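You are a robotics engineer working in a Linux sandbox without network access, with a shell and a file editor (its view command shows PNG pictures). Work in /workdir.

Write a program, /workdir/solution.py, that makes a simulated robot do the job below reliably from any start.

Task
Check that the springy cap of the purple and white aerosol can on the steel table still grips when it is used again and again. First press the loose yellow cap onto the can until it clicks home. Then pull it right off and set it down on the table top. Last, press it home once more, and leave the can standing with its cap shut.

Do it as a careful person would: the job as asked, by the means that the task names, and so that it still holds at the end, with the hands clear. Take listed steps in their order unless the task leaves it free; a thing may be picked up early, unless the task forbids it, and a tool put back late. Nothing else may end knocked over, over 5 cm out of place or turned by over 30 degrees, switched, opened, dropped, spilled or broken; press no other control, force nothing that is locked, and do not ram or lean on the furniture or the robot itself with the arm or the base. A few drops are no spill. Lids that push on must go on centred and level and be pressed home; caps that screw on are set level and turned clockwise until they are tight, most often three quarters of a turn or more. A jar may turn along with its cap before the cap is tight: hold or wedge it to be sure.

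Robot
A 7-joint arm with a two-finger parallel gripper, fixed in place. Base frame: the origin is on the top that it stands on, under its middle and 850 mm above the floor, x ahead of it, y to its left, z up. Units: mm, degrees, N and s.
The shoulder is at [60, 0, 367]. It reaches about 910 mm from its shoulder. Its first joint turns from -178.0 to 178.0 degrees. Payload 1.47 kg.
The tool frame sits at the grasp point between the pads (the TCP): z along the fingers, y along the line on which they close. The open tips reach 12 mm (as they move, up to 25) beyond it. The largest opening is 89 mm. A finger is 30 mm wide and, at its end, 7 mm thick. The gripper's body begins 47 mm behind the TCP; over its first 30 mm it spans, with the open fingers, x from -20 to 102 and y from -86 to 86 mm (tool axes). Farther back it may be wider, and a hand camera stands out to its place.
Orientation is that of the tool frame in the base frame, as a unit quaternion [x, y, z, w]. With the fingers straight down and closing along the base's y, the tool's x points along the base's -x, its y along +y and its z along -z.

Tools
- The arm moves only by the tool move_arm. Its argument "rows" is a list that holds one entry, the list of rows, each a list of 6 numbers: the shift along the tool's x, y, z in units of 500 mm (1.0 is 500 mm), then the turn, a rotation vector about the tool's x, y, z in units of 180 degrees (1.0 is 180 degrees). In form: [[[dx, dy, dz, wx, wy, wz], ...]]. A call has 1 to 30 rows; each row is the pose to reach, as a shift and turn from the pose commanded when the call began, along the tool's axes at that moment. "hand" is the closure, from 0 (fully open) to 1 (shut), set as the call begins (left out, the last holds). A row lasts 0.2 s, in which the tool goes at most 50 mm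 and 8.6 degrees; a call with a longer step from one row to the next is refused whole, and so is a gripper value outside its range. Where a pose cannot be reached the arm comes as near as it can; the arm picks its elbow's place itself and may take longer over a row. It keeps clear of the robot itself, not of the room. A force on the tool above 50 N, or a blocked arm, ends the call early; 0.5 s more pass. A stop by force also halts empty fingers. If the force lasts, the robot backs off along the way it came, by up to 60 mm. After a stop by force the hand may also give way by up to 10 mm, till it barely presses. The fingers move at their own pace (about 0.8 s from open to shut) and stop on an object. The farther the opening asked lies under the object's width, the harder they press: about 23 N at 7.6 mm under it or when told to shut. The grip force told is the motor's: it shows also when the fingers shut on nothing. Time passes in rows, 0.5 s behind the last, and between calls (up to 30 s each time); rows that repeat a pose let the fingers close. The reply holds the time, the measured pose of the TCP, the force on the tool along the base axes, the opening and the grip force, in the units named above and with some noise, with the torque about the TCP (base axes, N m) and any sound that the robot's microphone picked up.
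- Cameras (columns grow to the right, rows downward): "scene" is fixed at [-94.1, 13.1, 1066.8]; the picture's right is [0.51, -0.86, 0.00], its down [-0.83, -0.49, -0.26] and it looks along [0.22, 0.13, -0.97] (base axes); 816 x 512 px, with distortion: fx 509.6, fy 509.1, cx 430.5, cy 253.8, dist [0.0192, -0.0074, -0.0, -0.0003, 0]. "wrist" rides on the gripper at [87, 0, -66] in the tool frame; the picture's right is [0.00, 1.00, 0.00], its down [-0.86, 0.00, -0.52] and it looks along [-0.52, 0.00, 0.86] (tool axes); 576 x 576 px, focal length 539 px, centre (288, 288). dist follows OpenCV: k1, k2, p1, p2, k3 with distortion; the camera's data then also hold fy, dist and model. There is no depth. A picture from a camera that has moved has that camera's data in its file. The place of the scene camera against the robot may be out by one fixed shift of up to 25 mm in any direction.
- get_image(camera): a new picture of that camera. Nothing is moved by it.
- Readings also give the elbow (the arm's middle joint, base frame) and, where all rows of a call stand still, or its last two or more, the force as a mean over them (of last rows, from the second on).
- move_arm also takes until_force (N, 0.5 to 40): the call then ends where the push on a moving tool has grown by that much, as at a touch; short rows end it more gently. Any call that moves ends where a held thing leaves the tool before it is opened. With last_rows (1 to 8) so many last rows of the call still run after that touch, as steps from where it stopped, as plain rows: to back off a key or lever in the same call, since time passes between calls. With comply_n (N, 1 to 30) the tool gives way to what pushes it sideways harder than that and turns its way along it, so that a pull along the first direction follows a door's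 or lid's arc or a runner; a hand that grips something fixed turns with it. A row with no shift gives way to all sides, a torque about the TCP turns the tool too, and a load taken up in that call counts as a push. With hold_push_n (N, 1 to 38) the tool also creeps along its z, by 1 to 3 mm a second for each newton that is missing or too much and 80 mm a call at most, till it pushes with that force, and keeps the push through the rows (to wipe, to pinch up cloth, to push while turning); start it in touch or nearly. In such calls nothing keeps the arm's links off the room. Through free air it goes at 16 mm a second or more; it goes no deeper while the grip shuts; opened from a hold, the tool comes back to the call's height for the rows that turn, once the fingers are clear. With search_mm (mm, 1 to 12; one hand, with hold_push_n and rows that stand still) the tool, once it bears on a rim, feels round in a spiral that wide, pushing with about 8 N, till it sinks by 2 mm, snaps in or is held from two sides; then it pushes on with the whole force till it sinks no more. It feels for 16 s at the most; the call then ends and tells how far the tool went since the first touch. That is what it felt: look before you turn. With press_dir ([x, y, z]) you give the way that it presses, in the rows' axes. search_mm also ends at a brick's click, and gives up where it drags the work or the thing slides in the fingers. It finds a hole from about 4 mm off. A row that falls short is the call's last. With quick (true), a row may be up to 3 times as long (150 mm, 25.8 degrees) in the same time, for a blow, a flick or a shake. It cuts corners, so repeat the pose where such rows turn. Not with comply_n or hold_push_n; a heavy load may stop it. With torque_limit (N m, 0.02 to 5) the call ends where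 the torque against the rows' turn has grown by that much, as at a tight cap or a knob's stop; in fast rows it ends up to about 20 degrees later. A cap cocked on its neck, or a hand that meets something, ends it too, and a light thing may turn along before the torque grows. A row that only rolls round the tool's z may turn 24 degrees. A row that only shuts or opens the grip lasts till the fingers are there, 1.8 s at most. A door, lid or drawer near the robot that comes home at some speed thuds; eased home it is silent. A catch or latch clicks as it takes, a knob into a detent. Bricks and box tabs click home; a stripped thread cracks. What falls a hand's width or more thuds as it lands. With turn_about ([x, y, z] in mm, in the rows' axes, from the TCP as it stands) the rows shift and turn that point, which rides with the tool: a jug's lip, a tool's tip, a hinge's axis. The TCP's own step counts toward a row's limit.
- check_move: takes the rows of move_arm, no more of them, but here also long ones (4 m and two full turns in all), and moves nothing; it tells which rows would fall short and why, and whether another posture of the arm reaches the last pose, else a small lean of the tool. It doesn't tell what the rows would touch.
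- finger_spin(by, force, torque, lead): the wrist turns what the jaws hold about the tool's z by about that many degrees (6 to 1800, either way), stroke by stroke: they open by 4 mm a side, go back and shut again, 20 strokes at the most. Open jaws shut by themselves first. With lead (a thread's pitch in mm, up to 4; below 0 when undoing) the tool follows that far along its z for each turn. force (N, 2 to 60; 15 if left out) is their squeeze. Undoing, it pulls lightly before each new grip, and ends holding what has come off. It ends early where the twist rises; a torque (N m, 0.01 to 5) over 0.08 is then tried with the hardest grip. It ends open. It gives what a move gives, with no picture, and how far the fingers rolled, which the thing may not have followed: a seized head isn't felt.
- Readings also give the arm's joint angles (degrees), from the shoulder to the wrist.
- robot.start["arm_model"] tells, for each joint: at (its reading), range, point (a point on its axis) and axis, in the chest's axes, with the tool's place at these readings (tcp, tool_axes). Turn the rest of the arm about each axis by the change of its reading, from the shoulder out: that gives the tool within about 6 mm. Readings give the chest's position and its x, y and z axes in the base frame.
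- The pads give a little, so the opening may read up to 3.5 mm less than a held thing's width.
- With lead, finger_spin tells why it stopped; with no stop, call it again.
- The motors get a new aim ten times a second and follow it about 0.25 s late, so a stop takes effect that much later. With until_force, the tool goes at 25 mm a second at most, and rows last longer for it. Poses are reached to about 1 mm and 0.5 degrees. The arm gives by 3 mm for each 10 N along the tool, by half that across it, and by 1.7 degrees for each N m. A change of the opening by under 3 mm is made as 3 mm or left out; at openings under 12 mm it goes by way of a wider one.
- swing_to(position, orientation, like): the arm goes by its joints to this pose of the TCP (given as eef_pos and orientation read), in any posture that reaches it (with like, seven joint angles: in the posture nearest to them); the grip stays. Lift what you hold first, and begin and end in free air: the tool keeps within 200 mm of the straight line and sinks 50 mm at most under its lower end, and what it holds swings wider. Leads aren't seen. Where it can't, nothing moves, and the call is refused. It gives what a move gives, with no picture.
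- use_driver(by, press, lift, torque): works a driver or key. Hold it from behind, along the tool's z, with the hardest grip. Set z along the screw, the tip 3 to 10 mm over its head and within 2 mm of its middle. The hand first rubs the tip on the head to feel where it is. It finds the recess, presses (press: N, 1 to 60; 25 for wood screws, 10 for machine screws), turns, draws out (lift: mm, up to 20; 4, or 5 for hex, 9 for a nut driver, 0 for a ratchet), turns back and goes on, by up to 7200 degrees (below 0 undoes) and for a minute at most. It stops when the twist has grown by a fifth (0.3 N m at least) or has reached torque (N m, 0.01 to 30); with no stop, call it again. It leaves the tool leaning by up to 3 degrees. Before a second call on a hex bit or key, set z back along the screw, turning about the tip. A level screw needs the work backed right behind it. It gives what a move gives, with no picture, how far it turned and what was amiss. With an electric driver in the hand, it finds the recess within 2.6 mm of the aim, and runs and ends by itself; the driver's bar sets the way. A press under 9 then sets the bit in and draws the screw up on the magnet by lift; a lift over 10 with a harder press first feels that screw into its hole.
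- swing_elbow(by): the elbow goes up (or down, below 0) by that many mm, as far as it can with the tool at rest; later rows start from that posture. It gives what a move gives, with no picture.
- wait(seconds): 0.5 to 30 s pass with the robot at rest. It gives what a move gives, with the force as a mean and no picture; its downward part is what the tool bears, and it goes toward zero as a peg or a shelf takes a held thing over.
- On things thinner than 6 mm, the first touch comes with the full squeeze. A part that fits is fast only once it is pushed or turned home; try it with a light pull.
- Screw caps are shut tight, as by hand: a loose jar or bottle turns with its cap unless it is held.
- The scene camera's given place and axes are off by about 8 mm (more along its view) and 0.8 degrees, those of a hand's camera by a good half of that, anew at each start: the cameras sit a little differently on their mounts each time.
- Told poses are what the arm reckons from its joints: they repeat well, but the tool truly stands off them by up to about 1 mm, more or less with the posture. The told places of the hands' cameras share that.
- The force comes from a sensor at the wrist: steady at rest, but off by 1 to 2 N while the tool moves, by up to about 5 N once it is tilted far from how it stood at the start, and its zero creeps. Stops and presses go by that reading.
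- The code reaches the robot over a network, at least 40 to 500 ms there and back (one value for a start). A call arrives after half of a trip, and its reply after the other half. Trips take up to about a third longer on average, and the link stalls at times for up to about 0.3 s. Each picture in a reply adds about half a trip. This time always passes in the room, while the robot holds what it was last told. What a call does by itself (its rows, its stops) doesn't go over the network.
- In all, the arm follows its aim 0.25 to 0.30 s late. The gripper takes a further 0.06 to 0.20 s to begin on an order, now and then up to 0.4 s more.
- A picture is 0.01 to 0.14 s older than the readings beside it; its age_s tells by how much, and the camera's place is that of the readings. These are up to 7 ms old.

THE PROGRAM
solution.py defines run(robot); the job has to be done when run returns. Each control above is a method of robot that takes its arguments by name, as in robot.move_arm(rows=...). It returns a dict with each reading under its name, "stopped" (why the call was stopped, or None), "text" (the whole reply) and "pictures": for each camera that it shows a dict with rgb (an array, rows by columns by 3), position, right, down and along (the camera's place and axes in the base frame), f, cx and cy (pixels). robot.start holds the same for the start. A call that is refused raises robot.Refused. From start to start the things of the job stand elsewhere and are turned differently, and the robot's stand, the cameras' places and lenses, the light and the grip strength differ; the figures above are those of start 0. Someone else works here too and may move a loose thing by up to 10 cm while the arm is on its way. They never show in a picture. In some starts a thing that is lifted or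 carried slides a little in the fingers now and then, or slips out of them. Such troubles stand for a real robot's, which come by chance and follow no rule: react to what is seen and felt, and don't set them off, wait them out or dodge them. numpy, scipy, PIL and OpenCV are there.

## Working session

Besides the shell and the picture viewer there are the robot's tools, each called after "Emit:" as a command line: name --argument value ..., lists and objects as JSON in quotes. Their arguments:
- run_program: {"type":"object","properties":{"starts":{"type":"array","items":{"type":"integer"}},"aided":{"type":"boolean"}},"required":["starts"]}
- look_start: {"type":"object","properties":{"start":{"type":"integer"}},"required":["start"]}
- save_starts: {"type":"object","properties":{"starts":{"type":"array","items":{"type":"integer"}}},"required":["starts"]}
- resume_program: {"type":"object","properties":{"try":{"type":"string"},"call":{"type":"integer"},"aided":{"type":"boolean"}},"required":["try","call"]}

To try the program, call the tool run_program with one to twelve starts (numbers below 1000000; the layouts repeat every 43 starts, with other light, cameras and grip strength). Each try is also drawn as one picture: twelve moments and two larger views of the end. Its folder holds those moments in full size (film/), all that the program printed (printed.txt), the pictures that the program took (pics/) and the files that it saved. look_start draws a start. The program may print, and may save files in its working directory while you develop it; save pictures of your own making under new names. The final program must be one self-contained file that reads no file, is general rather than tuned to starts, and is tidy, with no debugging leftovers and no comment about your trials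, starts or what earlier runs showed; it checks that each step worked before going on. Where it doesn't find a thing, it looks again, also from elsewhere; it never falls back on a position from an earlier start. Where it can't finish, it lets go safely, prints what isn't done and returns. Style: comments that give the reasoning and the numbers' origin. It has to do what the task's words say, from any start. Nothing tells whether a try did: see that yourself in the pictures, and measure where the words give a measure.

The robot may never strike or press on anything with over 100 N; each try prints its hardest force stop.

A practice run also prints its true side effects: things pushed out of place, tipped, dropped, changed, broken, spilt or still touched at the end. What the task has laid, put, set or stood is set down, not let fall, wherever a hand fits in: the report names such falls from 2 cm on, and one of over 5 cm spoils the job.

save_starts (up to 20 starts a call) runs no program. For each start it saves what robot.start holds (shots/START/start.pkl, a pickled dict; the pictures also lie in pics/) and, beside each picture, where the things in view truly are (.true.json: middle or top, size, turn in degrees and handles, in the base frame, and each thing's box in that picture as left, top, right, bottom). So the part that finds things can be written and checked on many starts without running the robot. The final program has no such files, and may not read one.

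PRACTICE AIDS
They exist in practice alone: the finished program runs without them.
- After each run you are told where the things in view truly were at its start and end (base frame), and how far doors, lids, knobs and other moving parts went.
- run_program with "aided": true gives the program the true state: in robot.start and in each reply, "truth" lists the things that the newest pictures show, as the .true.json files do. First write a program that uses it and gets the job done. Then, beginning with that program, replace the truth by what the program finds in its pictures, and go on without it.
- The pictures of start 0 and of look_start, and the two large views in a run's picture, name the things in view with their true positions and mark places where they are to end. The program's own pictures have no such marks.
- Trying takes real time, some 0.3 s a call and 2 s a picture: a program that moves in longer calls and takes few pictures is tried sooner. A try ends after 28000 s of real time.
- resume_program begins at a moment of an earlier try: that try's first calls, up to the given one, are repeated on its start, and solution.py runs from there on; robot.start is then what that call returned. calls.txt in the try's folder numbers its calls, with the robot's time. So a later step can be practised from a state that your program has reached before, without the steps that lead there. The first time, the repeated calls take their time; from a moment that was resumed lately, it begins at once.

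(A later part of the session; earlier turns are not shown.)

```bash
cd /workdir/runs; sed -n '/^15 /,/^48 /p' 039_start27/printed.txt | cut -c1-250; sed -n '/^70 /,/^76 /p' 039_start27/printed.txt | cut -c1-200;  sed -n '/^28 /,/^64 /p' 039_start10/printed.txt | cut -c1-150; sed -n '/^112 /,/^133 /p' 039_start10/printed.txt | cut -c1-150
```

```text
15 t34 press_cap/go_over/travel [394.6 235.5 341. ] F [ 0.3 -0.2 -1.2] w 56.1 [  72  -25  -34  138  -18   52 -165]  
16 press_cap/line_up/look PIC wrist [('aer', [393.0, 232.0, 115.0], 0), ('lid', [390.0, 233.0, 330.0], 13)]
17 t36 press_cap/line_up [394.2 235.  286.1] F [-0.3 -0.1 -1.1] w 56.1   
18 press_cap/line_up/look PIC wrist [('aer', [393.0, 232.0, 115.0], 0), ('lid', [390.0, 232.0, 275.0], 13)]
    rim [387.4 236.  254.8] tilt [-11.1  -7.6] seat [387.4 233.7 205.6] tilt [-0.5 -0. ] diff [-0.   2.3 49.2]
19 t38 press_cap/line_up [398.5 231.3 285.6] F [-5.2  2.9 -1.9] w 64.4  stopped in row 2: the force on the tool passed its 
20 press_cap/line_up/look PIC wrist [('aer', [393.0, 232.0, 115.0], 0), ('lid', [396.0, 226.0, 280.0], 4)]
    rim [391.7 229.8 255.6] tilt [-2.9 -3.5] seat [387.3 234.8 205.8] tilt [-0.9 -0.4] diff [ 4.4 -5.  49.8]
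21 t41 press_cap/line_up [397.5 234.4 255.1] F [-0.6  0.3 -0.8] w 64.4   
22 press_cap/line_up/look PIC wrist [('aer', [393.0, 232.0, 115.0], 0), ('lid', [392.0, 230.0, 247.0], 3)]
    rim [387.5 233.9 222.8] tilt [-2.9 -3. ] seat [387.8 234.  206.1] tilt [-0.9 -0.2] diff [-0.3 -0.1 16.7]
23 t43 press_cap [397.6 234.4 248.1] F [-0.5 -0.6 -0.7] w 64.4  stopped in row 6: the force on the tool changed by 
24 t44 press_cap/rise [397.1 234.6 341. ] F [-0.1 -0.2 -0.6] w 64.4   
25 t45 press_cap/go_over/travel [391.8 235.9 339.2] F [ 0.1  0.1 -1.3] w 64.4 [  71  -25  -32  139  -18   52 -166]  
26 press_cap/line_up/look PIC wrist [('aer', [393.0, 232.0, 115.0], 0), ('lid', [387.0, 232.0, 330.0], 12)]
27 t47 press_cap/line_up [391.  234.8 287.9] F [ 0.1 -0.5 -1.3] w 64.4   
28 press_cap/line_up/look PIC wrist [('aer', [393.0, 232.0, 115.0], 0), ('lid', [386.0, 231.0, 279.0], 12)]
    rim [385.3 237.  254.5] tilt [-11.   -7.5] seat [387.6 233.8 205.4] tilt [-0.5 -0. ] diff [-2.3  3.2 49.1]
29 t48 press_cap/line_up [397.6 235.  286.7] F [-0.1  0.  -0.4] w 64.4  stopped in row 2: the force on the tool passed its 
30 press_cap/line_up/look PIC wrist [('aer', [393.0, 232.0, 115.0], 0), ('lid', [392.0, 231.0, 279.0], 3)]
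    rim [387.5 234.  254.2] tilt [-3.8 -2.1] seat [388.  234.2 206. ] tilt [-0.8 -0.1] diff [-0.5 -0.2 48.2]
31 t50 press_cap/line_up [398.3 234.7 257.2] F [-4.2 -7.8  3.6] w 64.4   
32 press_cap/line_up/look PIC wrist [('aer', [393.0, 232.0, 115.0], 0), ('lid', [392.0, 231.0, 249.0], 4)]
    rim [388.3 234.1 224.9] tilt [-3.9 -2.2] seat [388.  234.3 206.4] tilt [-0.8 -0. ] diff [ 0.3 -0.2 18.5]
33 t54 press_cap [397.4 234.5 238.3] F [-1.8 -1.1 -2.2] w 64.4  stopped in row 12: the force on the tool changed b ['heard: snap']
34 t56 press_cap/release/grip [398.2 234.8 238.5] F [-1.8 -2.7 -1.5] w 88.8   
35 t57 press_cap/release [398.5 235.9 296.9] F [ 0.  -0.2 -1.1] w 88.8   
36 pull_cap/grip_can/shut_can/look PIC wrist [('aer', [397.0, 230.0, 115.0], 0), ('lid', [397.0, 230.0, 230.0], 0)]
    rim [391.9 232.3 203.9] tilt [-1.4 -0.4] seat [391.3 231.7 205.1] tilt [-0.5 -0. ] diff [ 0.6  0.5 -1.3]
37 t58 pull_cap/grip_can [390.6 230.9 289.3] F [ 0.  -0.4 -0.9] w 88.8   
38 t62 pull_cap/grip_can [391.8 231.8 233.2] F [ 0.6 -0.1 -1.4] w 88.8   
39 t63 pull_cap/grip_can [391.8 231.5 233. ] F [ 0.1 -0.2 -1.2] w 88.8   
40 t65 pull_cap/grip_can/grip [392.  231.4 233.5] F [ 0.5 -1.1  0.8] w 64.7   
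41 t67 pull_cap/lift [391.5 232.1 242.7] F [ 0.1 -0.1 -6.4] w 64.7   
42 t68 pull_cap/carry [392.2 230.8 242.9] F [-0.1 -0.3 -6.3] w 64.4   
43 t69 pull_cap/carry [382.6 225.2 242.8] F [ 0.4 -0.1 -5.9] w 64.4   
44 t70 pull_cap/carry [374.5 219.6 242.6] F [ 0.3  0.  -6.1] w 64.4   
45 t70 pull_cap/carry [365.4 213.2 242.1] F [ 0.1 -0.4 -6.1] w 64.4   
46 t72 pull_cap/carry [358.  207.8 245. ] F [0.  0.8 1.7] w 64.7   
47 t74 pull_cap/lift [357.2 206.5 253.4] F [ 0.1 -0.1 -6.1] w 64.7   
48 t75 pull_cap [361.  206.4 253.5] F [ 0.1  0.1 -6.4] w 64.7   
70 t102 pull_cap/carry [250.  135.3 242.7] F [ 0.9 -0.5 -4.6] w 64.7   
71 t104 pull_cap/carry [239.  133.2 242.4] F [ 0.4 -0.5 -4.6] w 64.7   
72 t105 pull_cap/carry [228.3 131.3 243. ] F [ 0.5 -0.5 -4.3] w 64.7   
73 t106 pull_cap/carry [218.7 129.3 242.2] F [ 0.6 -0.6 -4.2] w 64.4   
74 t107 pull_cap/carry [207.2 127.1 243.2] F [ 0.4 -0.2 -3.9] w 64.4   
75 t109 pull_cap/lift [206.7 126.4 252.9] F [ 0.3 -0.4 -4. ] w 64.4   
76 t110 pull_cap [206.9 126.5 294.4] F [ 0.  -0.6 -4.6] w 64.4   
28 t60 pull_cap/lift [  91.7 -187.9  243.5] F [-0.5  0.1 -4.8] w 64.4   
29 t62 pull_cap/carry [  91.8 -187.9  243.5] F [-0.6  0.  -4.9] w 64.4   
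30 t63 pull_cap/carry [  96.  -172.9  243.2] F [-0.4 -0.2 -5.1] w 64.4   
31 t65 pull_cap/rub/stand_can [  96.5 -172.7  234.2] F [-0.3  0.1 -5. ] w 64.4  stopped in row 7: the force on the tool changed by 
32 t67 pull_cap/rub [  96.5 -172.6  238.1] F [-0.4  0.1 -5.1] w 64.4   
33 t71 pull_cap/rub [  96.4 -168.8  247.9] F [-0.5  0.2 -5.2] w 64.4   
34 t72 pull_cap/rub [  96.7 -173.4  238.6] F [-0.6  0.1 -5.1] w 64.4   
35 t76 pull_cap/rub [  96.1 -167.3  247.8] F [-0.5  0.1 -5. ] w 64.4   
36 t77 pull_cap/rub [  96.6 -171.4  238.2] F [-0.4  0.  -4.9] w 64.4   
37 t81 pull_cap/rub [  96.5 -165.2  248. ] F [-0.5  0.2 -5.3] w 64.4   
38 t82 pull_cap/rub [  96.1 -168.7  237.6] F [-0.7  0.  -5. ] w 64.4   
39 t86 pull_cap/rub [  96.7 -162.8  247.7] F [-0.6 -0.1 -5.3] w 64.4   
40 t88 pull_cap/rub [  96.6 -167.2  237.9] F [-0.7  0.  -5.1] w 64.4   
41 t91 pull_cap/rub [  96.1 -160.5  247.7] F [-0.4  0.3 -5.2] w 64.4   
42 t92 pull_cap/rub [  96.1 -165.   237.7] F [-0.5 -0.1 -4.9] w 64.4   
43 t94 pull_cap/rub [  96.5 -160.2  237.5] F [-0.5  0.1 -5.1] w 64.4  stopped in row 4: the arm was blocked (arm near th 
44 t96 pull_cap/rub [  96.3 -166.4  234.2] F [-0.3  2.8 10.4] w 64.4   
45 t97 pull_cap/rub [  96.5 -166.4  234.3] F [-0.6  0.4 -3.3] w 64.4  stopped in row 2: the arm was blocked (arm near th 
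46 t98 pull_cap/rub [  97.6 -174.2  234.5] F [-0.4  3.3 19.5] w 64.4   
47 t102 pull_cap/rub [  96.9 -164.6  233.8] F [-0.6  0.  -5.2] w 64.4   
48 t103 pull_cap/rub [  98.1 -172.1  233.5] F [-1.9  3.3 16.9] w 64.4   
49 t107 pull_cap/rub [  96.8 -162.4  233.7] F [-0.6  0.1 -5. ] w 64.4   
50 t108 pull_cap/rub [  97.1 -170.3  232.9] F [-3.3  1.7 13.5] w 64.4   
51 t112 pull_cap/rub [  96.6 -160.4  233.6] F [-0.5  0.2 -5. ] w 64.4   
52 t113 pull_cap/rub [  97.3 -169.2  232.6] F [-1.8 -1.3 12. ] w 64.4   
53 t117 pull_cap/rub [  96.5 -158.8  233.9] F [-0.6  0.1 -5.1] w 64.4   
54 t118 pull_cap/rub [  97.6 -167.6  232.3] F [-0.3 -1.3 10.3] w 64.4   
55 t122 pull_cap/rub [  97.2 -156.7  234.6] F [-0.8  0.4 -5.1] w 64.4   
56 t124 pull_cap/rub [  98.  -165.1  232. ] F [-1.2 -1.3 10.9] w 64.4   
57 t127 pull_cap/rub [  97.1 -154.6  234.2] F [-0.5 -0.  -5.1] w 64.4   
58 t129 pull_cap/rub [  97.8 -163.1  232.2] F [-1.1 -1.2 10.5] w 64.4   
59 t132 pull_cap/rub [  96.5 -153.   234.6] F [-0.6 -0.6 -5.5] w 64.4   
60 t134 pull_cap/rub [  97.6 -160.3  232.1] F [-0.2 -1.   9.4] w 64.4   
61 t136 pull_cap/lift [  96.7 -157.   234.6] F [-0.5  0.3 -5.2] w 64.4   
62 t137 pull_cap [  96.8 -161.2  234.3] F [-0.5  0.1 -5.3] w 64.4   
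63 t140 pull_cap/stand_can [  97.1 -164.6  231.5] F [-0.6  0.  -5.3] w 64.4  stopped in row 7: the force on the tool changed by 
64 t142 pull_cap/release/grip [  97.3 -165.4  230.9] F [-0.6  0.  -0.7] w 88.8   
112 t247 pull_cap/grip_can/grip [  95.1 -165.9  232.8] F [ 0.   0.1 -0.3] w 64.4   
113 t249 pull_cap/lift [  95.  -166.2  242.9] F [-0.5  0.2 -5.6] w 64.4   
114 t250 pull_cap/carry [  96.2 -172.8  243.2] F [-0.5  0.  -5.7] w 64.4   
115 t253 pull_cap/rub/stand_can [  96.3 -172.5  232.7] F [-0.2  0.2 -3.6] w 64.4  stopped in row 8: the force on the tool changed by 
116 t255 pull_cap/rub [  96.1 -173.1  236.8] F [-0.4  0.2 -5.5] w 64.4   
117 t258 pull_cap/rub [  96.3 -168.5  246.5] F [-0.4  0.1 -5.7] w 64.4   
118 t260 pull_cap/rub [  95.8 -172.6  237.1] F [-0.3  0.1 -5.8] w 64.4   
119 t263 pull_cap/rub [  95.4 -166.7  246.1] F [-0.4  0.1 -5.6] w 64.4   
120 t265 pull_cap/rub [  95.9 -171.4  237.1] F [-0.3  0.1 -5.4] w 64.4   
121 t268 pull_cap/rub [  96.  -164.7  247.1] F [-0.3  0.1 -5.6] w 64.4   
122 t270 pull_cap/rub [  96.1 -168.9  236.8] F [-0.3  0.  -5.4] w 64.4   
123 t274 pull_cap/rub [  95.9 -162.9  246.9] F [-0.2  0.1 -5.5] w 64.4   
124 t275 pull_cap/rub [  95.9 -166.8  236.8] F [-0.3  0.2 -5.4] w 64.4   
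125 t278 pull_cap/rub [  96.2 -160.6  246.4] F [-0.3  0.1 -5.6] w 64.4   
126 t280 pull_cap/rub [  96.  -164.4  236.3] F [-0.3  0.3 -5.8] w 64.4   
127 t284 pull_cap/rub [  96.1 -158.1  246.9] F [-0.3 -0.6 -6. ] w 64.4   
128 t285 pull_cap/rub [  96.1 -162.7  237.1] F [-0.2 -0.5 -5.3] w 64.4   
129 t289 pull_cap/rub [  95.6 -157.9  246.7] F [-0.2 -0.8 -5.8] w 64.4   
130 t290 pull_cap/rub [  96.2 -161.8  237. ] F [-0.3 -0.2 -5.5] w 64.4   
131 t294 pull_cap/rub [  95.9 -157.7  247.8] F [-0.2 -0.2 -0.7] w 64.4   ['heard: pop']
132 t296 pull_cap/lift [  95.9 -156.9  256.7] F [-0.1 -0.1 -0.7] w 64.4   
133 t298 pull_cap [  95.9 -156.8  295.3] F [-0.3  0.  -0.6] w 64.4   
```

```bash
cd /workdir; cat dev/main.py
```

```text
"""Press the cap onto the aerosol can, pull it off, set it down and press it on again."""
import cv2
import numpy as np
from scipy.ndimage import map_coordinates
from scipy.optimize import least_squares
from scipy.spatial.transform import Rotation

UP = np.array([0.0, 0.0, 1.0])
ROUND = np.eye(3)
SHARP = 10
PASSES = ((8, False), (5, True), (3, True), (1.5, True), (1, True))

RADIUS = 33.0
CAP_HEIGHT = 60.0
CAN_HEIGHT = 230.0
SEAT = 200.0
BAND = (10.0, 152.0)
CAN_WEIGHT = 5.0

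FIRST_AXIS = np.array([60.0, 0.0])
PLATE_LOW = np.array([-150.0, -132.0])
PLATE_HIGH = np.array([135.0, 212.0])
PLATE_TOP = 100.0

LEAN = 12.0
GRIP = 33.0
TRAVEL = 340.0


class Failure(Exception):
    """A step could not be done."""


# ---------------------------------------------------------------- geometry

def wrap(angle):
    return (angle + 180) % 360 - 180


def heading(angle):
    return np.array([np.cos(np.radians(angle)), np.sin(np.radians(angle))])


def polar(place):
    x, y = place[:2] - FIRST_AXIS
    return np.degrees(np.arctan2(y, x)), np.hypot(x, y)


def distance(a, b):
    return np.linalg.norm(a[..., :2] - b[..., :2], axis=-1)


def at(place, height):
    return np.array([place[0], place[1], height])


def hand_axes(yaw):
    return Rotation.from_euler("ZXY", [yaw, 180, -LEAN], degrees=True)


def plate_gap(places):
    places = places[..., :2]
    beyond = np.maximum(PLATE_LOW - places, places - PLATE_HIGH)
    return np.linalg.norm(np.maximum(beyond, 0), axis=-1) + np.minimum(beyond.max(-1), 0)


def line(corners, count):
    corners = np.array(corners, float)
    return np.concatenate([np.linspace(a, b, count) for a, b in zip(corners, corners[1:])])


HAND = np.concatenate([
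    line([(-20, -86, -47), (20, -86, -47), (102, -45, -47), (102, 45, -47),
          (20, 86, -47), (-20, 86, -47), (-20, -86, -47)], 12),
    line([(-15, -55, 15), (15, -55, 15)], 3), line([(-15, 55, 15), (15, 55, 15)], 3),
    line([(-40, -50, -110), (-40, 50, -110)], 8)])


def choose_bearing(place, height, present, can=None):
    azimuth, radius = polar(place)

    def cost(bearing):
        hand = hand_axes(azimuth + bearing).apply(HAND) + at(place, height)
        gaps = [25.0, *plate_gap(hand[hand[:, 2] < PLATE_TOP + 10])]
        if can is not None:
            gaps += [*(distance(hand, can) - RADIUS)]
        wrist = radius - 76 + 51 * heading(bearing)[0]
        reach = distance(hand, FIRST_AXIS).max()
        return (8 * (25 - min(gaps)) + 4 * max(0, (145 if height < 150 else 115) - wrist)
                + max(0, reach - 320) + 0.15 * abs(bearing) + 0.05 * abs(bearing - present))

    return min(range(-180, 181, 5), key=cost)


def ring_pose(azimuth, bearing):
    radius = 215 - 35 * heading(bearing)[0]
    return at(FIRST_AXIS + radius * heading(azimuth), TRAVEL), hand_axes(azimuth + bearing)


def plan_rub(can, rests):
    azimuth, radius = polar(can)
    via = FIRST_AXIS + min(radius, 240) * heading(azimuth)
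    options = []
    for normal in np.array([(1, 0), (0, 1), (0, -1)], float):
        for slide in np.arange(-200, 201, 8):
            on_edge = np.clip(1000 * normal + slide * abs(normal[::-1]), PLATE_LOW + 12, PLATE_HIGH - 12)
            spot = on_edge + (12 + RADIUS) * normal
            way = np.linspace(via, spot + 8 * normal, 30)
            crowding = min(12 * k + max(0, 110 - distance(spot, rest)) for k, rest in enumerate(rests))
            cost = (distance(via, spot) + 20 * max(0, RADIUS + 5 - plate_gap(way[3:]).min())
                    + 20 * max(0, 150 - polar(spot)[1]) + 5 * crowding)
            options.append((cost, via, spot, normal))
    return min(options, key=lambda option: option[0])[1:]


# ---------------------------------------------------------------- seeing

class Shape:
    def __init__(self, name, low, high, solid_top, least_match):
        self.name, self.low, self.high = name, low, high
        self.solid_top, self.least_match = solid_top, least_match

    def outline(self, eye, count, squash):
        eye = eye @ np.linalg.inv(squash)
        facing = np.arctan2(eye[..., 1], eye[..., 0])[..., None]
        half = np.arccos(RADIUS / np.maximum(np.hypot(eye[..., 0], eye[..., 1]), RADIUS + 1))[..., None]
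        t = (np.arange(count) + 0.5) / count
        top = half + 2 * t * (np.pi - half if self.solid_top else -half)
        turn = facing[..., None] + np.stack([half * (2 * t - 1), half + 0 * t, top, 0 * t - half], -2)
        z = self.low + (self.high - self.low) * np.stack([0 * t, t, 0 * t + 1, 1 - t])
        return np.stack([RADIUS * np.cos(turn), RADIUS * np.sin(turn), z + 0 * turn], -1) @ squash


CAP = Shape("cap", 0.0, CAP_HEIGHT, True, 0.4)
CAN = Shape("can", *BAND, False, 0.25)
COLLAR = Shape("collar", BAND[1], 194.0, False, 0)


def tipped(tilt):
    return Rotation.from_rotvec([tilt[0], tilt[1], 0], degrees=True)


class Picture:
    def __init__(self, data):
        self.eye = np.array(data["position"], float)
        self.axes = np.array([data["right"], data["down"], data["along"]], float)
        self.focal = np.array([data["f"], data.get("fy", data["f"])], float)
        self.centre = np.array([data["cx"], data["cy"]], float)
        self.dist = data.get("dist", (0, 0, 0, 0, 0))
        rgb = np.asarray(data["rgb"], np.float32)
        self.size = np.array(rgb.shape[1::-1])
        top = rgb.max(2)
        grey = rgb[(top - rgb.min(2) < 0.25 * top) & (top > 50) & (top < 245)]
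        if len(grey) > 1000:
            rgb = rgb / np.median(grey / grey.mean(1, keepdims=True), axis=0)
        red, green, blue = self.colours = cv2.split(cv2.GaussianBlur(rgb, (0, 0), 0.8))
        excess = 2 * green - red - blue
        total = red + green + blue + 30
        self.tint = {CAP: excess, CAN: -excess, COLLAR: red + green - 2 * blue}
        self.mask = {CAP: np.clip(np.minimum(excess, red - blue) / total / 0.07 - 0.5, 0, 1),
                     CAN: np.clip(np.minimum(-excess, 4 * (blue - green)) / total / 0.11 - 0.5, 0, 1)}

    def pixels(self, points):
        seen = (points - self.eye) @ self.axes.T
        xy = np.clip(seen[..., :2] / np.maximum(seen[..., 2:], 1), -1.5, 1.5)
        r2 = (xy ** 2).sum(-1, keepdims=True)
        k1, k2, _, _, k3 = self.dist
        return xy * (1 + r2 * (k1 + r2 * (k2 + r2 * k3))) * self.focal + self.centre

    def inside(self, pixels):
        return ((pixels > 1) & (pixels < self.size - 2)).all(-1)

    @staticmethod
    def sample(image, pixels):
        flat = map_coordinates(image, [pixels[..., 1].ravel(), pixels[..., 0].ravel()], order=1)
        return flat.reshape(pixels.shape[:-1])

    def contour(self, points):
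        pixels = self.pixels(points)
        along = np.gradient(pixels, axis=-2)
        normals = along[..., ::-1] * [-1, 1] / (np.linalg.norm(along, axis=-1, keepdims=True) + 1e-9)
        scale = self.focal[0] / np.linalg.norm(points - self.eye, axis=-1, keepdims=True)
        return pixels, normals, scale

    def best_match(self, shape, feet, squash=ROUND):
        pixels, normals, scale = self.contour(shape.outline(self.eye - feet, 10, squash) + feet[:, None, None])
        inner, middle, outer = (pixels + normals * scale * mm for mm in (-4, -1.5, 4))
        mask = self.mask[shape]
        gain = np.maximum(self.sample(mask, inner), self.sample(mask, middle)) - self.sample(mask, outer)
        weight = (self.inside(inner) & self.inside(outer)) * np.array([[0.5], [1], [1.5], [1]])
        scores = (gain * weight).sum((1, 2)) / np.maximum(weight.sum((1, 2)), 24)
        return feet[scores.argmax()], scores.max()

    def search(self, shape):
        grid = np.arange(-520, 521, 4.0)
        feet = np.stack(np.meshgrid(grid, grid, [0.0]), -1).reshape(-1, 3) + at(FIRST_AXIS, 0)
        feet = feet[(distance(feet, FIRST_AXIS) < 520) & (plate_gap(feet) > -10)]
        near = cv2.dilate(np.uint8(self.mask[shape] > 0.5), np.ones((15, 15)))
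        feet = feet[self.sample(near, self.pixels(feet[:, None] + np.outer([shape.low, shape.high], UP))).any(1)]
        return self.best_match(shape, feet) if len(feet) else (None, 0.0)

    def edges(self, shape, points, reach, sharp):
        pixels, normals, scale = self.contour(points)
        offsets = np.maximum(reach * scale, 3) * np.linspace(-1, 1, 41)
        probes = pixels[..., None, :] + normals[..., None, :] * offsets[..., None]
        slope = lambda image: np.gradient(self.sample(image, probes), axis=-1) / np.gradient(offsets, axis=-1)
        strength = -slope(self.tint[shape])
        if sharp:
            strength[1::2] = np.linalg.norm([slope(colour)[1::2] for colour in self.colours], axis=0)
        peak = strength.max(-1, keepdims=True)
        best = np.take_along_axis(offsets, strength.argmax(-1)[..., None], -1)
        crest = np.maximum(strength - 0.6 * peak, 0) * (abs(offsets - best) < 2.5) + 1e-9
        found = pixels + normals * (crest * offsets).sum(-1, keepdims=True) / crest.sum(-1, keepdims=True)
        inner, outer = (self.sample(self.tint[shape], found + normals * px) for px in (-3, 3))
        good = (inner > 20) & (outer < 0.55 * inner)
        if sharp:
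            good[1::2] = peak[1::2, :, 0] > SHARP
        return found, normals, good & self.inside(probes).all(-1)

    def fit(self, shape, foot, height_doubt, tilt_doubt, squash=ROUND):
        pose = np.array([*foot, 0.0, 0.0])
        prior, doubt = pose.copy(), np.array([30, 30, height_doubt, tilt_doubt, tilt_doubt])
        for reach, sharp in PASSES:
            turn = tipped(pose[3:])
            runs = []
            for part in (CAN, COLLAR) if shape is CAN else (shape,):
                own = part.outline(turn.inv().apply(self.eye - pose[:3]), 30, squash)
                runs.append((own, *self.edges(part, own @ turn.as_matrix().T + pose[:3], reach, sharp)))
            own, found, normals, good = map(np.concatenate, zip(*runs))
            if good.sum() < 20:
                return None

            def misfit(trial):
                points = tipped(trial[3:]).apply(own[good]) + trial[:3]
                off = ((self.pixels(points) - found[good]) * normals[good]).sum(1) / (0.5 * reach)
                return np.r_[np.sign(off) * np.sqrt(np.log1p(off ** 2)) * 0.25 * reach, (trial - prior) / doubt]

            pose = least_squares(misfit, pose, max_nfev=30).x
        return pose[:3], tipped(pose[3:]).apply(UP)

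    def standing(self, shape):
        foot, score = self.search(shape)
        return self.fit(shape, foot, 4, 0.5) if score > shape.least_match else None

    def cap_near(self, rim, spread, squash=ROUND):
        steps = [np.arange(-half, half + 1, 3.0) for half in spread]
        foot, score = self.best_match(CAP, rim + np.stack(np.meshgrid(*steps), -1).reshape(-1, 3), squash)
        return self.fit(CAP, foot, 20, 4, squash) if score > CAP.least_match else None


# ---------------------------------------------------------------- moving

class Arm:
    def __init__(self, robot):
        self.robot = robot
        self.state = robot.start
        self.shut = False

    @property
    def position(self):
        return np.array(self.state["eef_pos"], float)

    @property
    def axes(self):
        return Rotation.from_quat(self.state["orientation"])

    @property
    def yaw(self):
        x, y, _ = self.axes.apply([0, 1, 0])
        return np.degrees(np.arctan2(x, -y))

    @property
    def bearing(self):
        bearing = wrap(self.yaw - polar(self.position)[0])
        if abs(bearing) > 120 and bearing * self.state["joint angles"][6] > 0:
            bearing -= 360 * np.sign(bearing)
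        return bearing

    @property
    def force(self):
        return np.array(self.state.get("mean force", self.state["force"]), float)

    @property
    def holding(self):
        return self.shut and self.state["grip_width"] > 45

    def heard(self, sound):
        return sound in self.state["text"].partition("heard")[2]

    def look(self, camera="wrist"):
        return Picture(self.robot.get_image(camera=camera)["pictures"][camera])

    def grip(self, shut):
        self.shut = shut
        self.state = self.robot.move_arm(rows=[[[0] * 6] * 5], hand=float(shut))

    def shift(self, offsets, **options):
        rows = [[*row, 0, 0, 0] for row in (self.axes.inv().apply(offsets) / 500).tolist()]
        self.state = self.robot.move_arm(rows=[rows], **options)

    def follow(self, poses, step=40.0, **options):
        path, (start, begin) = [], (self.position, self.axes)
        for end, finish in poses:
            turn = (begin.inv() * finish).as_rotvec(degrees=True)
            count = int(max(np.linalg.norm(end - start) / step, np.linalg.norm(turn) / 7.5)) + 1
            path += [(start + t * (end - start), begin * Rotation.from_rotvec(t * turn, degrees=True))
                     for t in np.arange(1, count + 1) / count]
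            start, begin = end, finish
        for first in range(0, len(path), 25):
            part, back = path[first:first + 25], self.axes.inv()
            rows = [[*back.apply(place - self.position) / 500, *(back * axes).as_rotvec() / np.pi]
                    for place, axes in part]
            self.state = self.robot.move_arm(rows=[np.array(rows).tolist()], **options)
            place, axes = part[-1]
            if (self.state["stopped"] or np.linalg.norm(place - self.position) > 10
                    or (axes.inv() * self.axes).magnitude() > np.radians(5)):
                return False
        return True

    def move(self, position, axes=None, **options):
        return self.follow([(position, self.axes if axes is None else axes)], **options)

    def rise(self, height=TRAVEL):
        if self.position[2] < height - 5:
            self.move(at(self.position, height))

    def travel(self, place, bearing):
        self.rise()
        start, end = polar(self.position)[0], polar(place)[0]
        poses = []
        if distance(self.position, place) > 60 or abs(bearing - self.bearing) > 20:
            corners = np.array([(start, self.bearing), (start, np.clip(self.bearing, -90, 90)),
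                                (end, np.clip(bearing, -90, 90)), (end, bearing)])
            poses.append(ring_pose(*corners[0]))
            for a, b in zip(corners, corners[1:]):
                count = int(np.ceil(max(abs(b[0] - a[0]), abs(sum(b - a)), abs(b[1] - a[1]) / 2) / 7))
                poses += [ring_pose(*corner) for corner in np.linspace(a, b, count + 1)[1:]]
        return self.follow(poses + [(at(place, TRAVEL), hand_axes(end + bearing))])


# ---------------------------------------------------------------- the job

class Job:
    def __init__(self, robot):
        self.arm = Arm(robot)
        self.place = {CAP: None, CAN: None}
        self.rests = []
        self.empty_force = np.zeros(3)
        self.route = []

    # -- finding

    def note(self, picture):
        seen = set()
        for shape in (CAN,) if self.arm.holding else (CAN, CAP):
            found = picture.standing(shape)
            if found:
                self.place[shape] = found[0][:2]
                seen.add(shape)
        return seen

    def find(self, *shapes):
        arm, missing = self.arm, set(shapes)
        for _ in range(2):
            scene = arm.look("scene")
            for shape in [shape for shape in shapes if shape in missing]:
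                hint, score = scene.search(shape)
                hint = hint if score > 0.1 else self.place[shape]
                if shape not in missing:
                    continue
                aim = polar(arm.position if hint is None else hint)[0]
                ahead = 22 if arm.holding else 38
                side = 1 if aim < -90 else -1 if aim > 60 else np.sign(arm.bearing) or 1
                side = -1 if aim > 60 else side
                views = [(aim + side * ahead, 90 * side)] if hint is not None else []
                views += sorted(((azimuth, 90 * side) for azimuth in range(-125, 106, 38 if not arm.holding else 23)),
                                key=lambda view: abs(view[0] - side * ahead - aim))
                for azimuth, bearing in views:
                    arm.travel(ring_pose(azimuth, bearing)[0], bearing)
                    missing -= self.note(arm.look())
                    if shape not in missing:
                        break
            if not missing:
                return
        raise Failure("the " + " and the ".join(shape.name for shape in missing) + " cannot be found")

    # -- the cap alone

    def go_over(self, place, height, bearing=None, can=None):
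        if bearing is None:
            bearing = choose_bearing(place, height, self.arm.bearing, can)
        if not self.arm.travel(place, bearing):
            raise Failure("the arm cannot get there")

    def pick_cap(self):
        arm = self.arm
        for _ in range(5):
            arm.grip(False)
            aim = self.place[CAP]
            self.go_over(aim, GRIP, can=self.place[CAN])
            axes = arm.axes
            arm.move(at(aim, 270), axes)
            if not arm.move(at(aim, 140), axes, until_force=10) or CAP not in self.note(arm.look()):
                self.find(CAP, CAN)
                continue
            if distance(aim, self.place[CAP]) > 25:
                continue
            aim = self.place[CAP]
            arm.move(at(aim, 100), axes)
            if arm.move(at(aim, GRIP), axes, until_force=8):
                arm.grip(True)
                arm.move(at(aim, 80), axes, step=15)
                arm.rise()
                if arm.holding:
                    self.rests = self.rests or [aim]
                    return
            arm.grip(False)
            self.find(CAP)
        raise Failure("the cap could not be picked up")

    def held_cap(self, picture):
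        width, across = self.arm.state["grip_width"], self.arm.axes.apply([0, 1, 0])
        squash = ROUND + (width / (2 * RADIUS) - 1) * np.outer(across, across) * (width < 63)
        return picture.cap_near(self.arm.position - (GRIP + 12) * UP, (15, 15, 30), squash)

    def set_down_cap(self, rest):
        arm = self.arm
        self.go_over(rest, GRIP, can=self.place[CAN])
        self.place[CAP] = rest
        held = arm.holding and self.held_cap(arm.look())
        if not held:
            return False
        below = arm.position[2] - held[0][2]
        arm.move(at(rest, 270))
        arm.move(at(rest, below + 15), until_force=8)
        if not arm.state["stopped"]:
            arm.move(at(rest, below - 10), step=2.5, until_force=5)
        if not arm.holding:
            return False
        if abs(arm.position[2] - below) > 12:
            raise Failure("the cap meets something above the table")
        arm.grip(False)
        arm.move(at(arm.position, 140), step=20)
        return CAP in self.note(arm.look())

    # -- pressing

    def line_up(self):
        """Returns the gap between rim and seat"""
        arm = self.arm
        held = self.held_cap(arm.look())
        if not held:
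            return None
        arm.move(arm.position + (SEAT + 55 - held[0][2]) * UP, step=25)
        for _ in range(8):
            picture = arm.look()
            held, can = self.held_cap(picture), picture.standing(CAN)
            if not held or not can or not arm.holding:
                return None
            (rim, cap_axis), (foot, can_axis) = held, can
            self.place[CAN] = foot[:2]
            seat = foot + SEAT * can_axis
            gap, off = rim[2] - seat[2], distance(rim, seat)
            lean = np.cross(cap_axis, can_axis)
            self.debug(rim, cap_axis, seat, can_axis)
            if off > 40:
                return None
            if gap > 40 and np.linalg.norm(lean) > np.radians(4):
                turn = Rotation.from_rotvec(lean)
                arm.move(at(seat, rim[2]) + turn.apply(arm.position - rim), turn * arm.axes, step=10)
            elif gap < 25 and off < 1.2:
                return at(0.5 * (seat - rim), -gap)
            else:
                across = at(seat - rim, 0) * (1 if gap > 25 or off > 2 else 0.7)
                down = (18 - gap) * UP if off < 12 else 0 * UP
                arm.shift([across / 2, across, across + down / 3, across + down * 2 / 3, across + down, across + down])
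        return None

    def debug(self, *a):
        pass

    def press_cap(self, bearing=None):
        arm = self.arm
        for _ in range(6):
            if not arm.holding:
                self.pick_cap()
            self.go_over(self.place[CAN], SEAT + GRIP, bearing)
            way = self.line_up() if arm.holding else None
            if way is None:
                if arm.holding:
                    self.find(CAN)
                else:
                    arm.grip(False)
                    self.find(CAP, CAN)
                continue
            arm.shift([at(way, z) for z in np.linspace(0, way[2] - 12, 16)[1:]], until_force=17)
            if arm.heard("snap"):
                self.release()
                return
            arm.rise()
        raise Failure("the cap did not click home")

    def release(self):
        arm = self.arm
        arm.grip(False)
        arm.follow([(at(arm.position, SEAT + 70), arm.axes), (at(arm.position, SEAT + 95), hand_axes(arm.yaw))], step=20)

    def shut_can(self):
        """The middle of the cap's rim if the can stands with its cap home"""
        picture = self.arm.look()
        can = picture.standing(CAN)
        if not can:
            return None
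        self.place[CAN] = can[0][:2]
        seat = can[0] + SEAT * can[1]
        cap = picture.cap_near(seat, (6, 6, 12))
        if cap:
            self.debug(*cap, seat, can[1])
        return seat if cap and np.linalg.norm(cap[0] - seat) < 4 else None

    # -- the can by its cap

    def bears_can(self):
        return self.arm.holding and self.empty_force[2] - self.arm.force[2] > 0.6 * CAN_WEIGHT

    def grip_can(self):
        arm = self.arm
        for _ in range(3):
            seat = self.shut_can()
            if seat is None or distance(seat, arm.position) > 30:
                if seat is None:
                    self.find(CAN)
                self.go_over(self.place[CAN], SEAT + GRIP)
                arm.move(at(arm.position, SEAT + 95))
                continue
            arm.move(at(seat, SEAT + 90), hand_axes(arm.yaw))
            if arm.move(at(seat, SEAT + GRIP), hand_axes(arm.yaw), until_force=8):
                arm.shift(np.zeros((3, 3)))
                self.empty_force = arm.force
                arm.grip(True)
                if arm.holding:
                    return
            self.release()
        raise Failure("the capped can could not be gripped")

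    def lift(self, height):
        self.arm.shift(np.outer([0.2, 0.4, 0.6, 0.8, 1, 1, 1], height * UP))

    def carry(self, route):
        arm = self.arm
        height = arm.position[2]
        nearest = min(range(len(route)), key=lambda k: distance(route[k][0], arm.position)
                      + abs(wrap(route[k][1] - arm.yaw)))
        for place, yaw in route[nearest:]:
            if not self.bears_can() or not arm.move(at(place, height), hand_axes(yaw), step=13):
                return False
            self.place[CAN] = arm.position[:2]
        return self.bears_can()

    def stand_can(self, force):
        self.arm.shift(np.outer(np.arange(1, 21) * 2.0, -UP), until_force=force)

    def rub(self, normal):
        arm, inward = self.arm, -at(normal, 0)
        self.stand_can(4)
        arm.shift(np.outer([2, 4, 4, 4, 4], UP))
        free = arm.force
        advance = 4.0
        for stroke in range(14):
            rows = [inward * advance * t for t in (1 / 3, 2 / 3, 1)]
            rows += [rows[-1] + UP * z for z in (*np.linspace(1.25, 10, 8), 10, 10)]
            arm.shift(rows)
            if arm.heard("pop") or not self.bears_can():
                return
            push = (free - arm.force) @ inward
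            arm.shift([-4 * inward, -4 * inward - 5 * UP, -4 * inward - 10 * UP])
            advance = 4 + (2 if push < 0.7 else 0.7 if push < 2 else -1.5)

    def pull_cap(self):
        arm = self.arm
        normal = None
        for _ in range(4):
            self.grip_can()
            if normal is None:
                home = arm.position[:2]
                self.rests.append(home)
                via, spot, normal = plan_rub(home, self.rests)
                self.route = self.plan_route(home, via, spot + 8 * normal)
            self.lift(10)
            if self.carry(self.route):
                self.rub(normal)
            self.lift(10)
            if arm.holding and not self.bears_can():
                bearing = arm.bearing
                arm.move(at(arm.position, SEAT + 95), step=15)
                return bearing
            if arm.holding:
                arm.shift([at(normal, 0) * 4])
                self.stand_can(17)
            self.release()
        raise Failure("the cap did not come off")

    def plan_route(self, home, via, end):
        first = self.arm.bearing
        last = choose_bearing(end, SEAT + GRIP, first)
        lengths = np.cumsum([0, distance(home, via), distance(via, end)]) + [0, 0.01, 0.02]
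        count = int(max(lengths[-1] / 25, abs(last - first) / 8)) + 2
        route = []
        for t in np.linspace(0, 1, count):
            place = np.array([np.interp(t * lengths[-1], lengths, part) for part in zip(home, via, end)])
            route.append((place, polar(place)[0] + first + (last - first) * t * t))
        return route

    def return_can(self):
        arm = self.arm
        for _ in range(4):
            if distance(self.place[CAN], self.route[0][0]) < 15:
                return
            self.grip_can()
            self.lift(10)
            if not self.carry(self.route[::-1]):
                self.lift(10)
                if arm.holding and not self.bears_can():
                    bearing = arm.bearing
                    self.press_cap(bearing)
                    continue
            if arm.holding:
                self.stand_can(17)
            self.release()
        raise Failure("the can is not back in its place")

    def let_go(self):
        arm = self.arm
        if self.bears_can():
            self.stand_can(8)
        elif arm.holding and self.rests:
            self.set_down_cap(self.rests[0])
        arm.grip(False)


def run(robot):
    job = Job(robot)
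    try:
        job.find(CAN, CAP)
        job.press_cap()
        bearing = job.pull_cap()
        if CAN not in job.note(job.arm.look()):
            job.find(CAN)
        rest = job.rests[0] if distance(job.rests[0], job.place[CAN]) > 100 else \
            max(job.rests, key=lambda rest: distance(rest, job.place[CAN]))
        if not job.set_down_cap(rest):
            job.arm.grip(False)
            job.find(CAP)
        job.press_cap(bearing)
        job.return_can()
        if job.shut_can() is None:
            raise Failure("the cap does not look shut")
        print("Done")
    except (Failure, robot.Refused) as reason:
        print("Not done:", reason)
        job.let_go()
    job.arm.rise()
```

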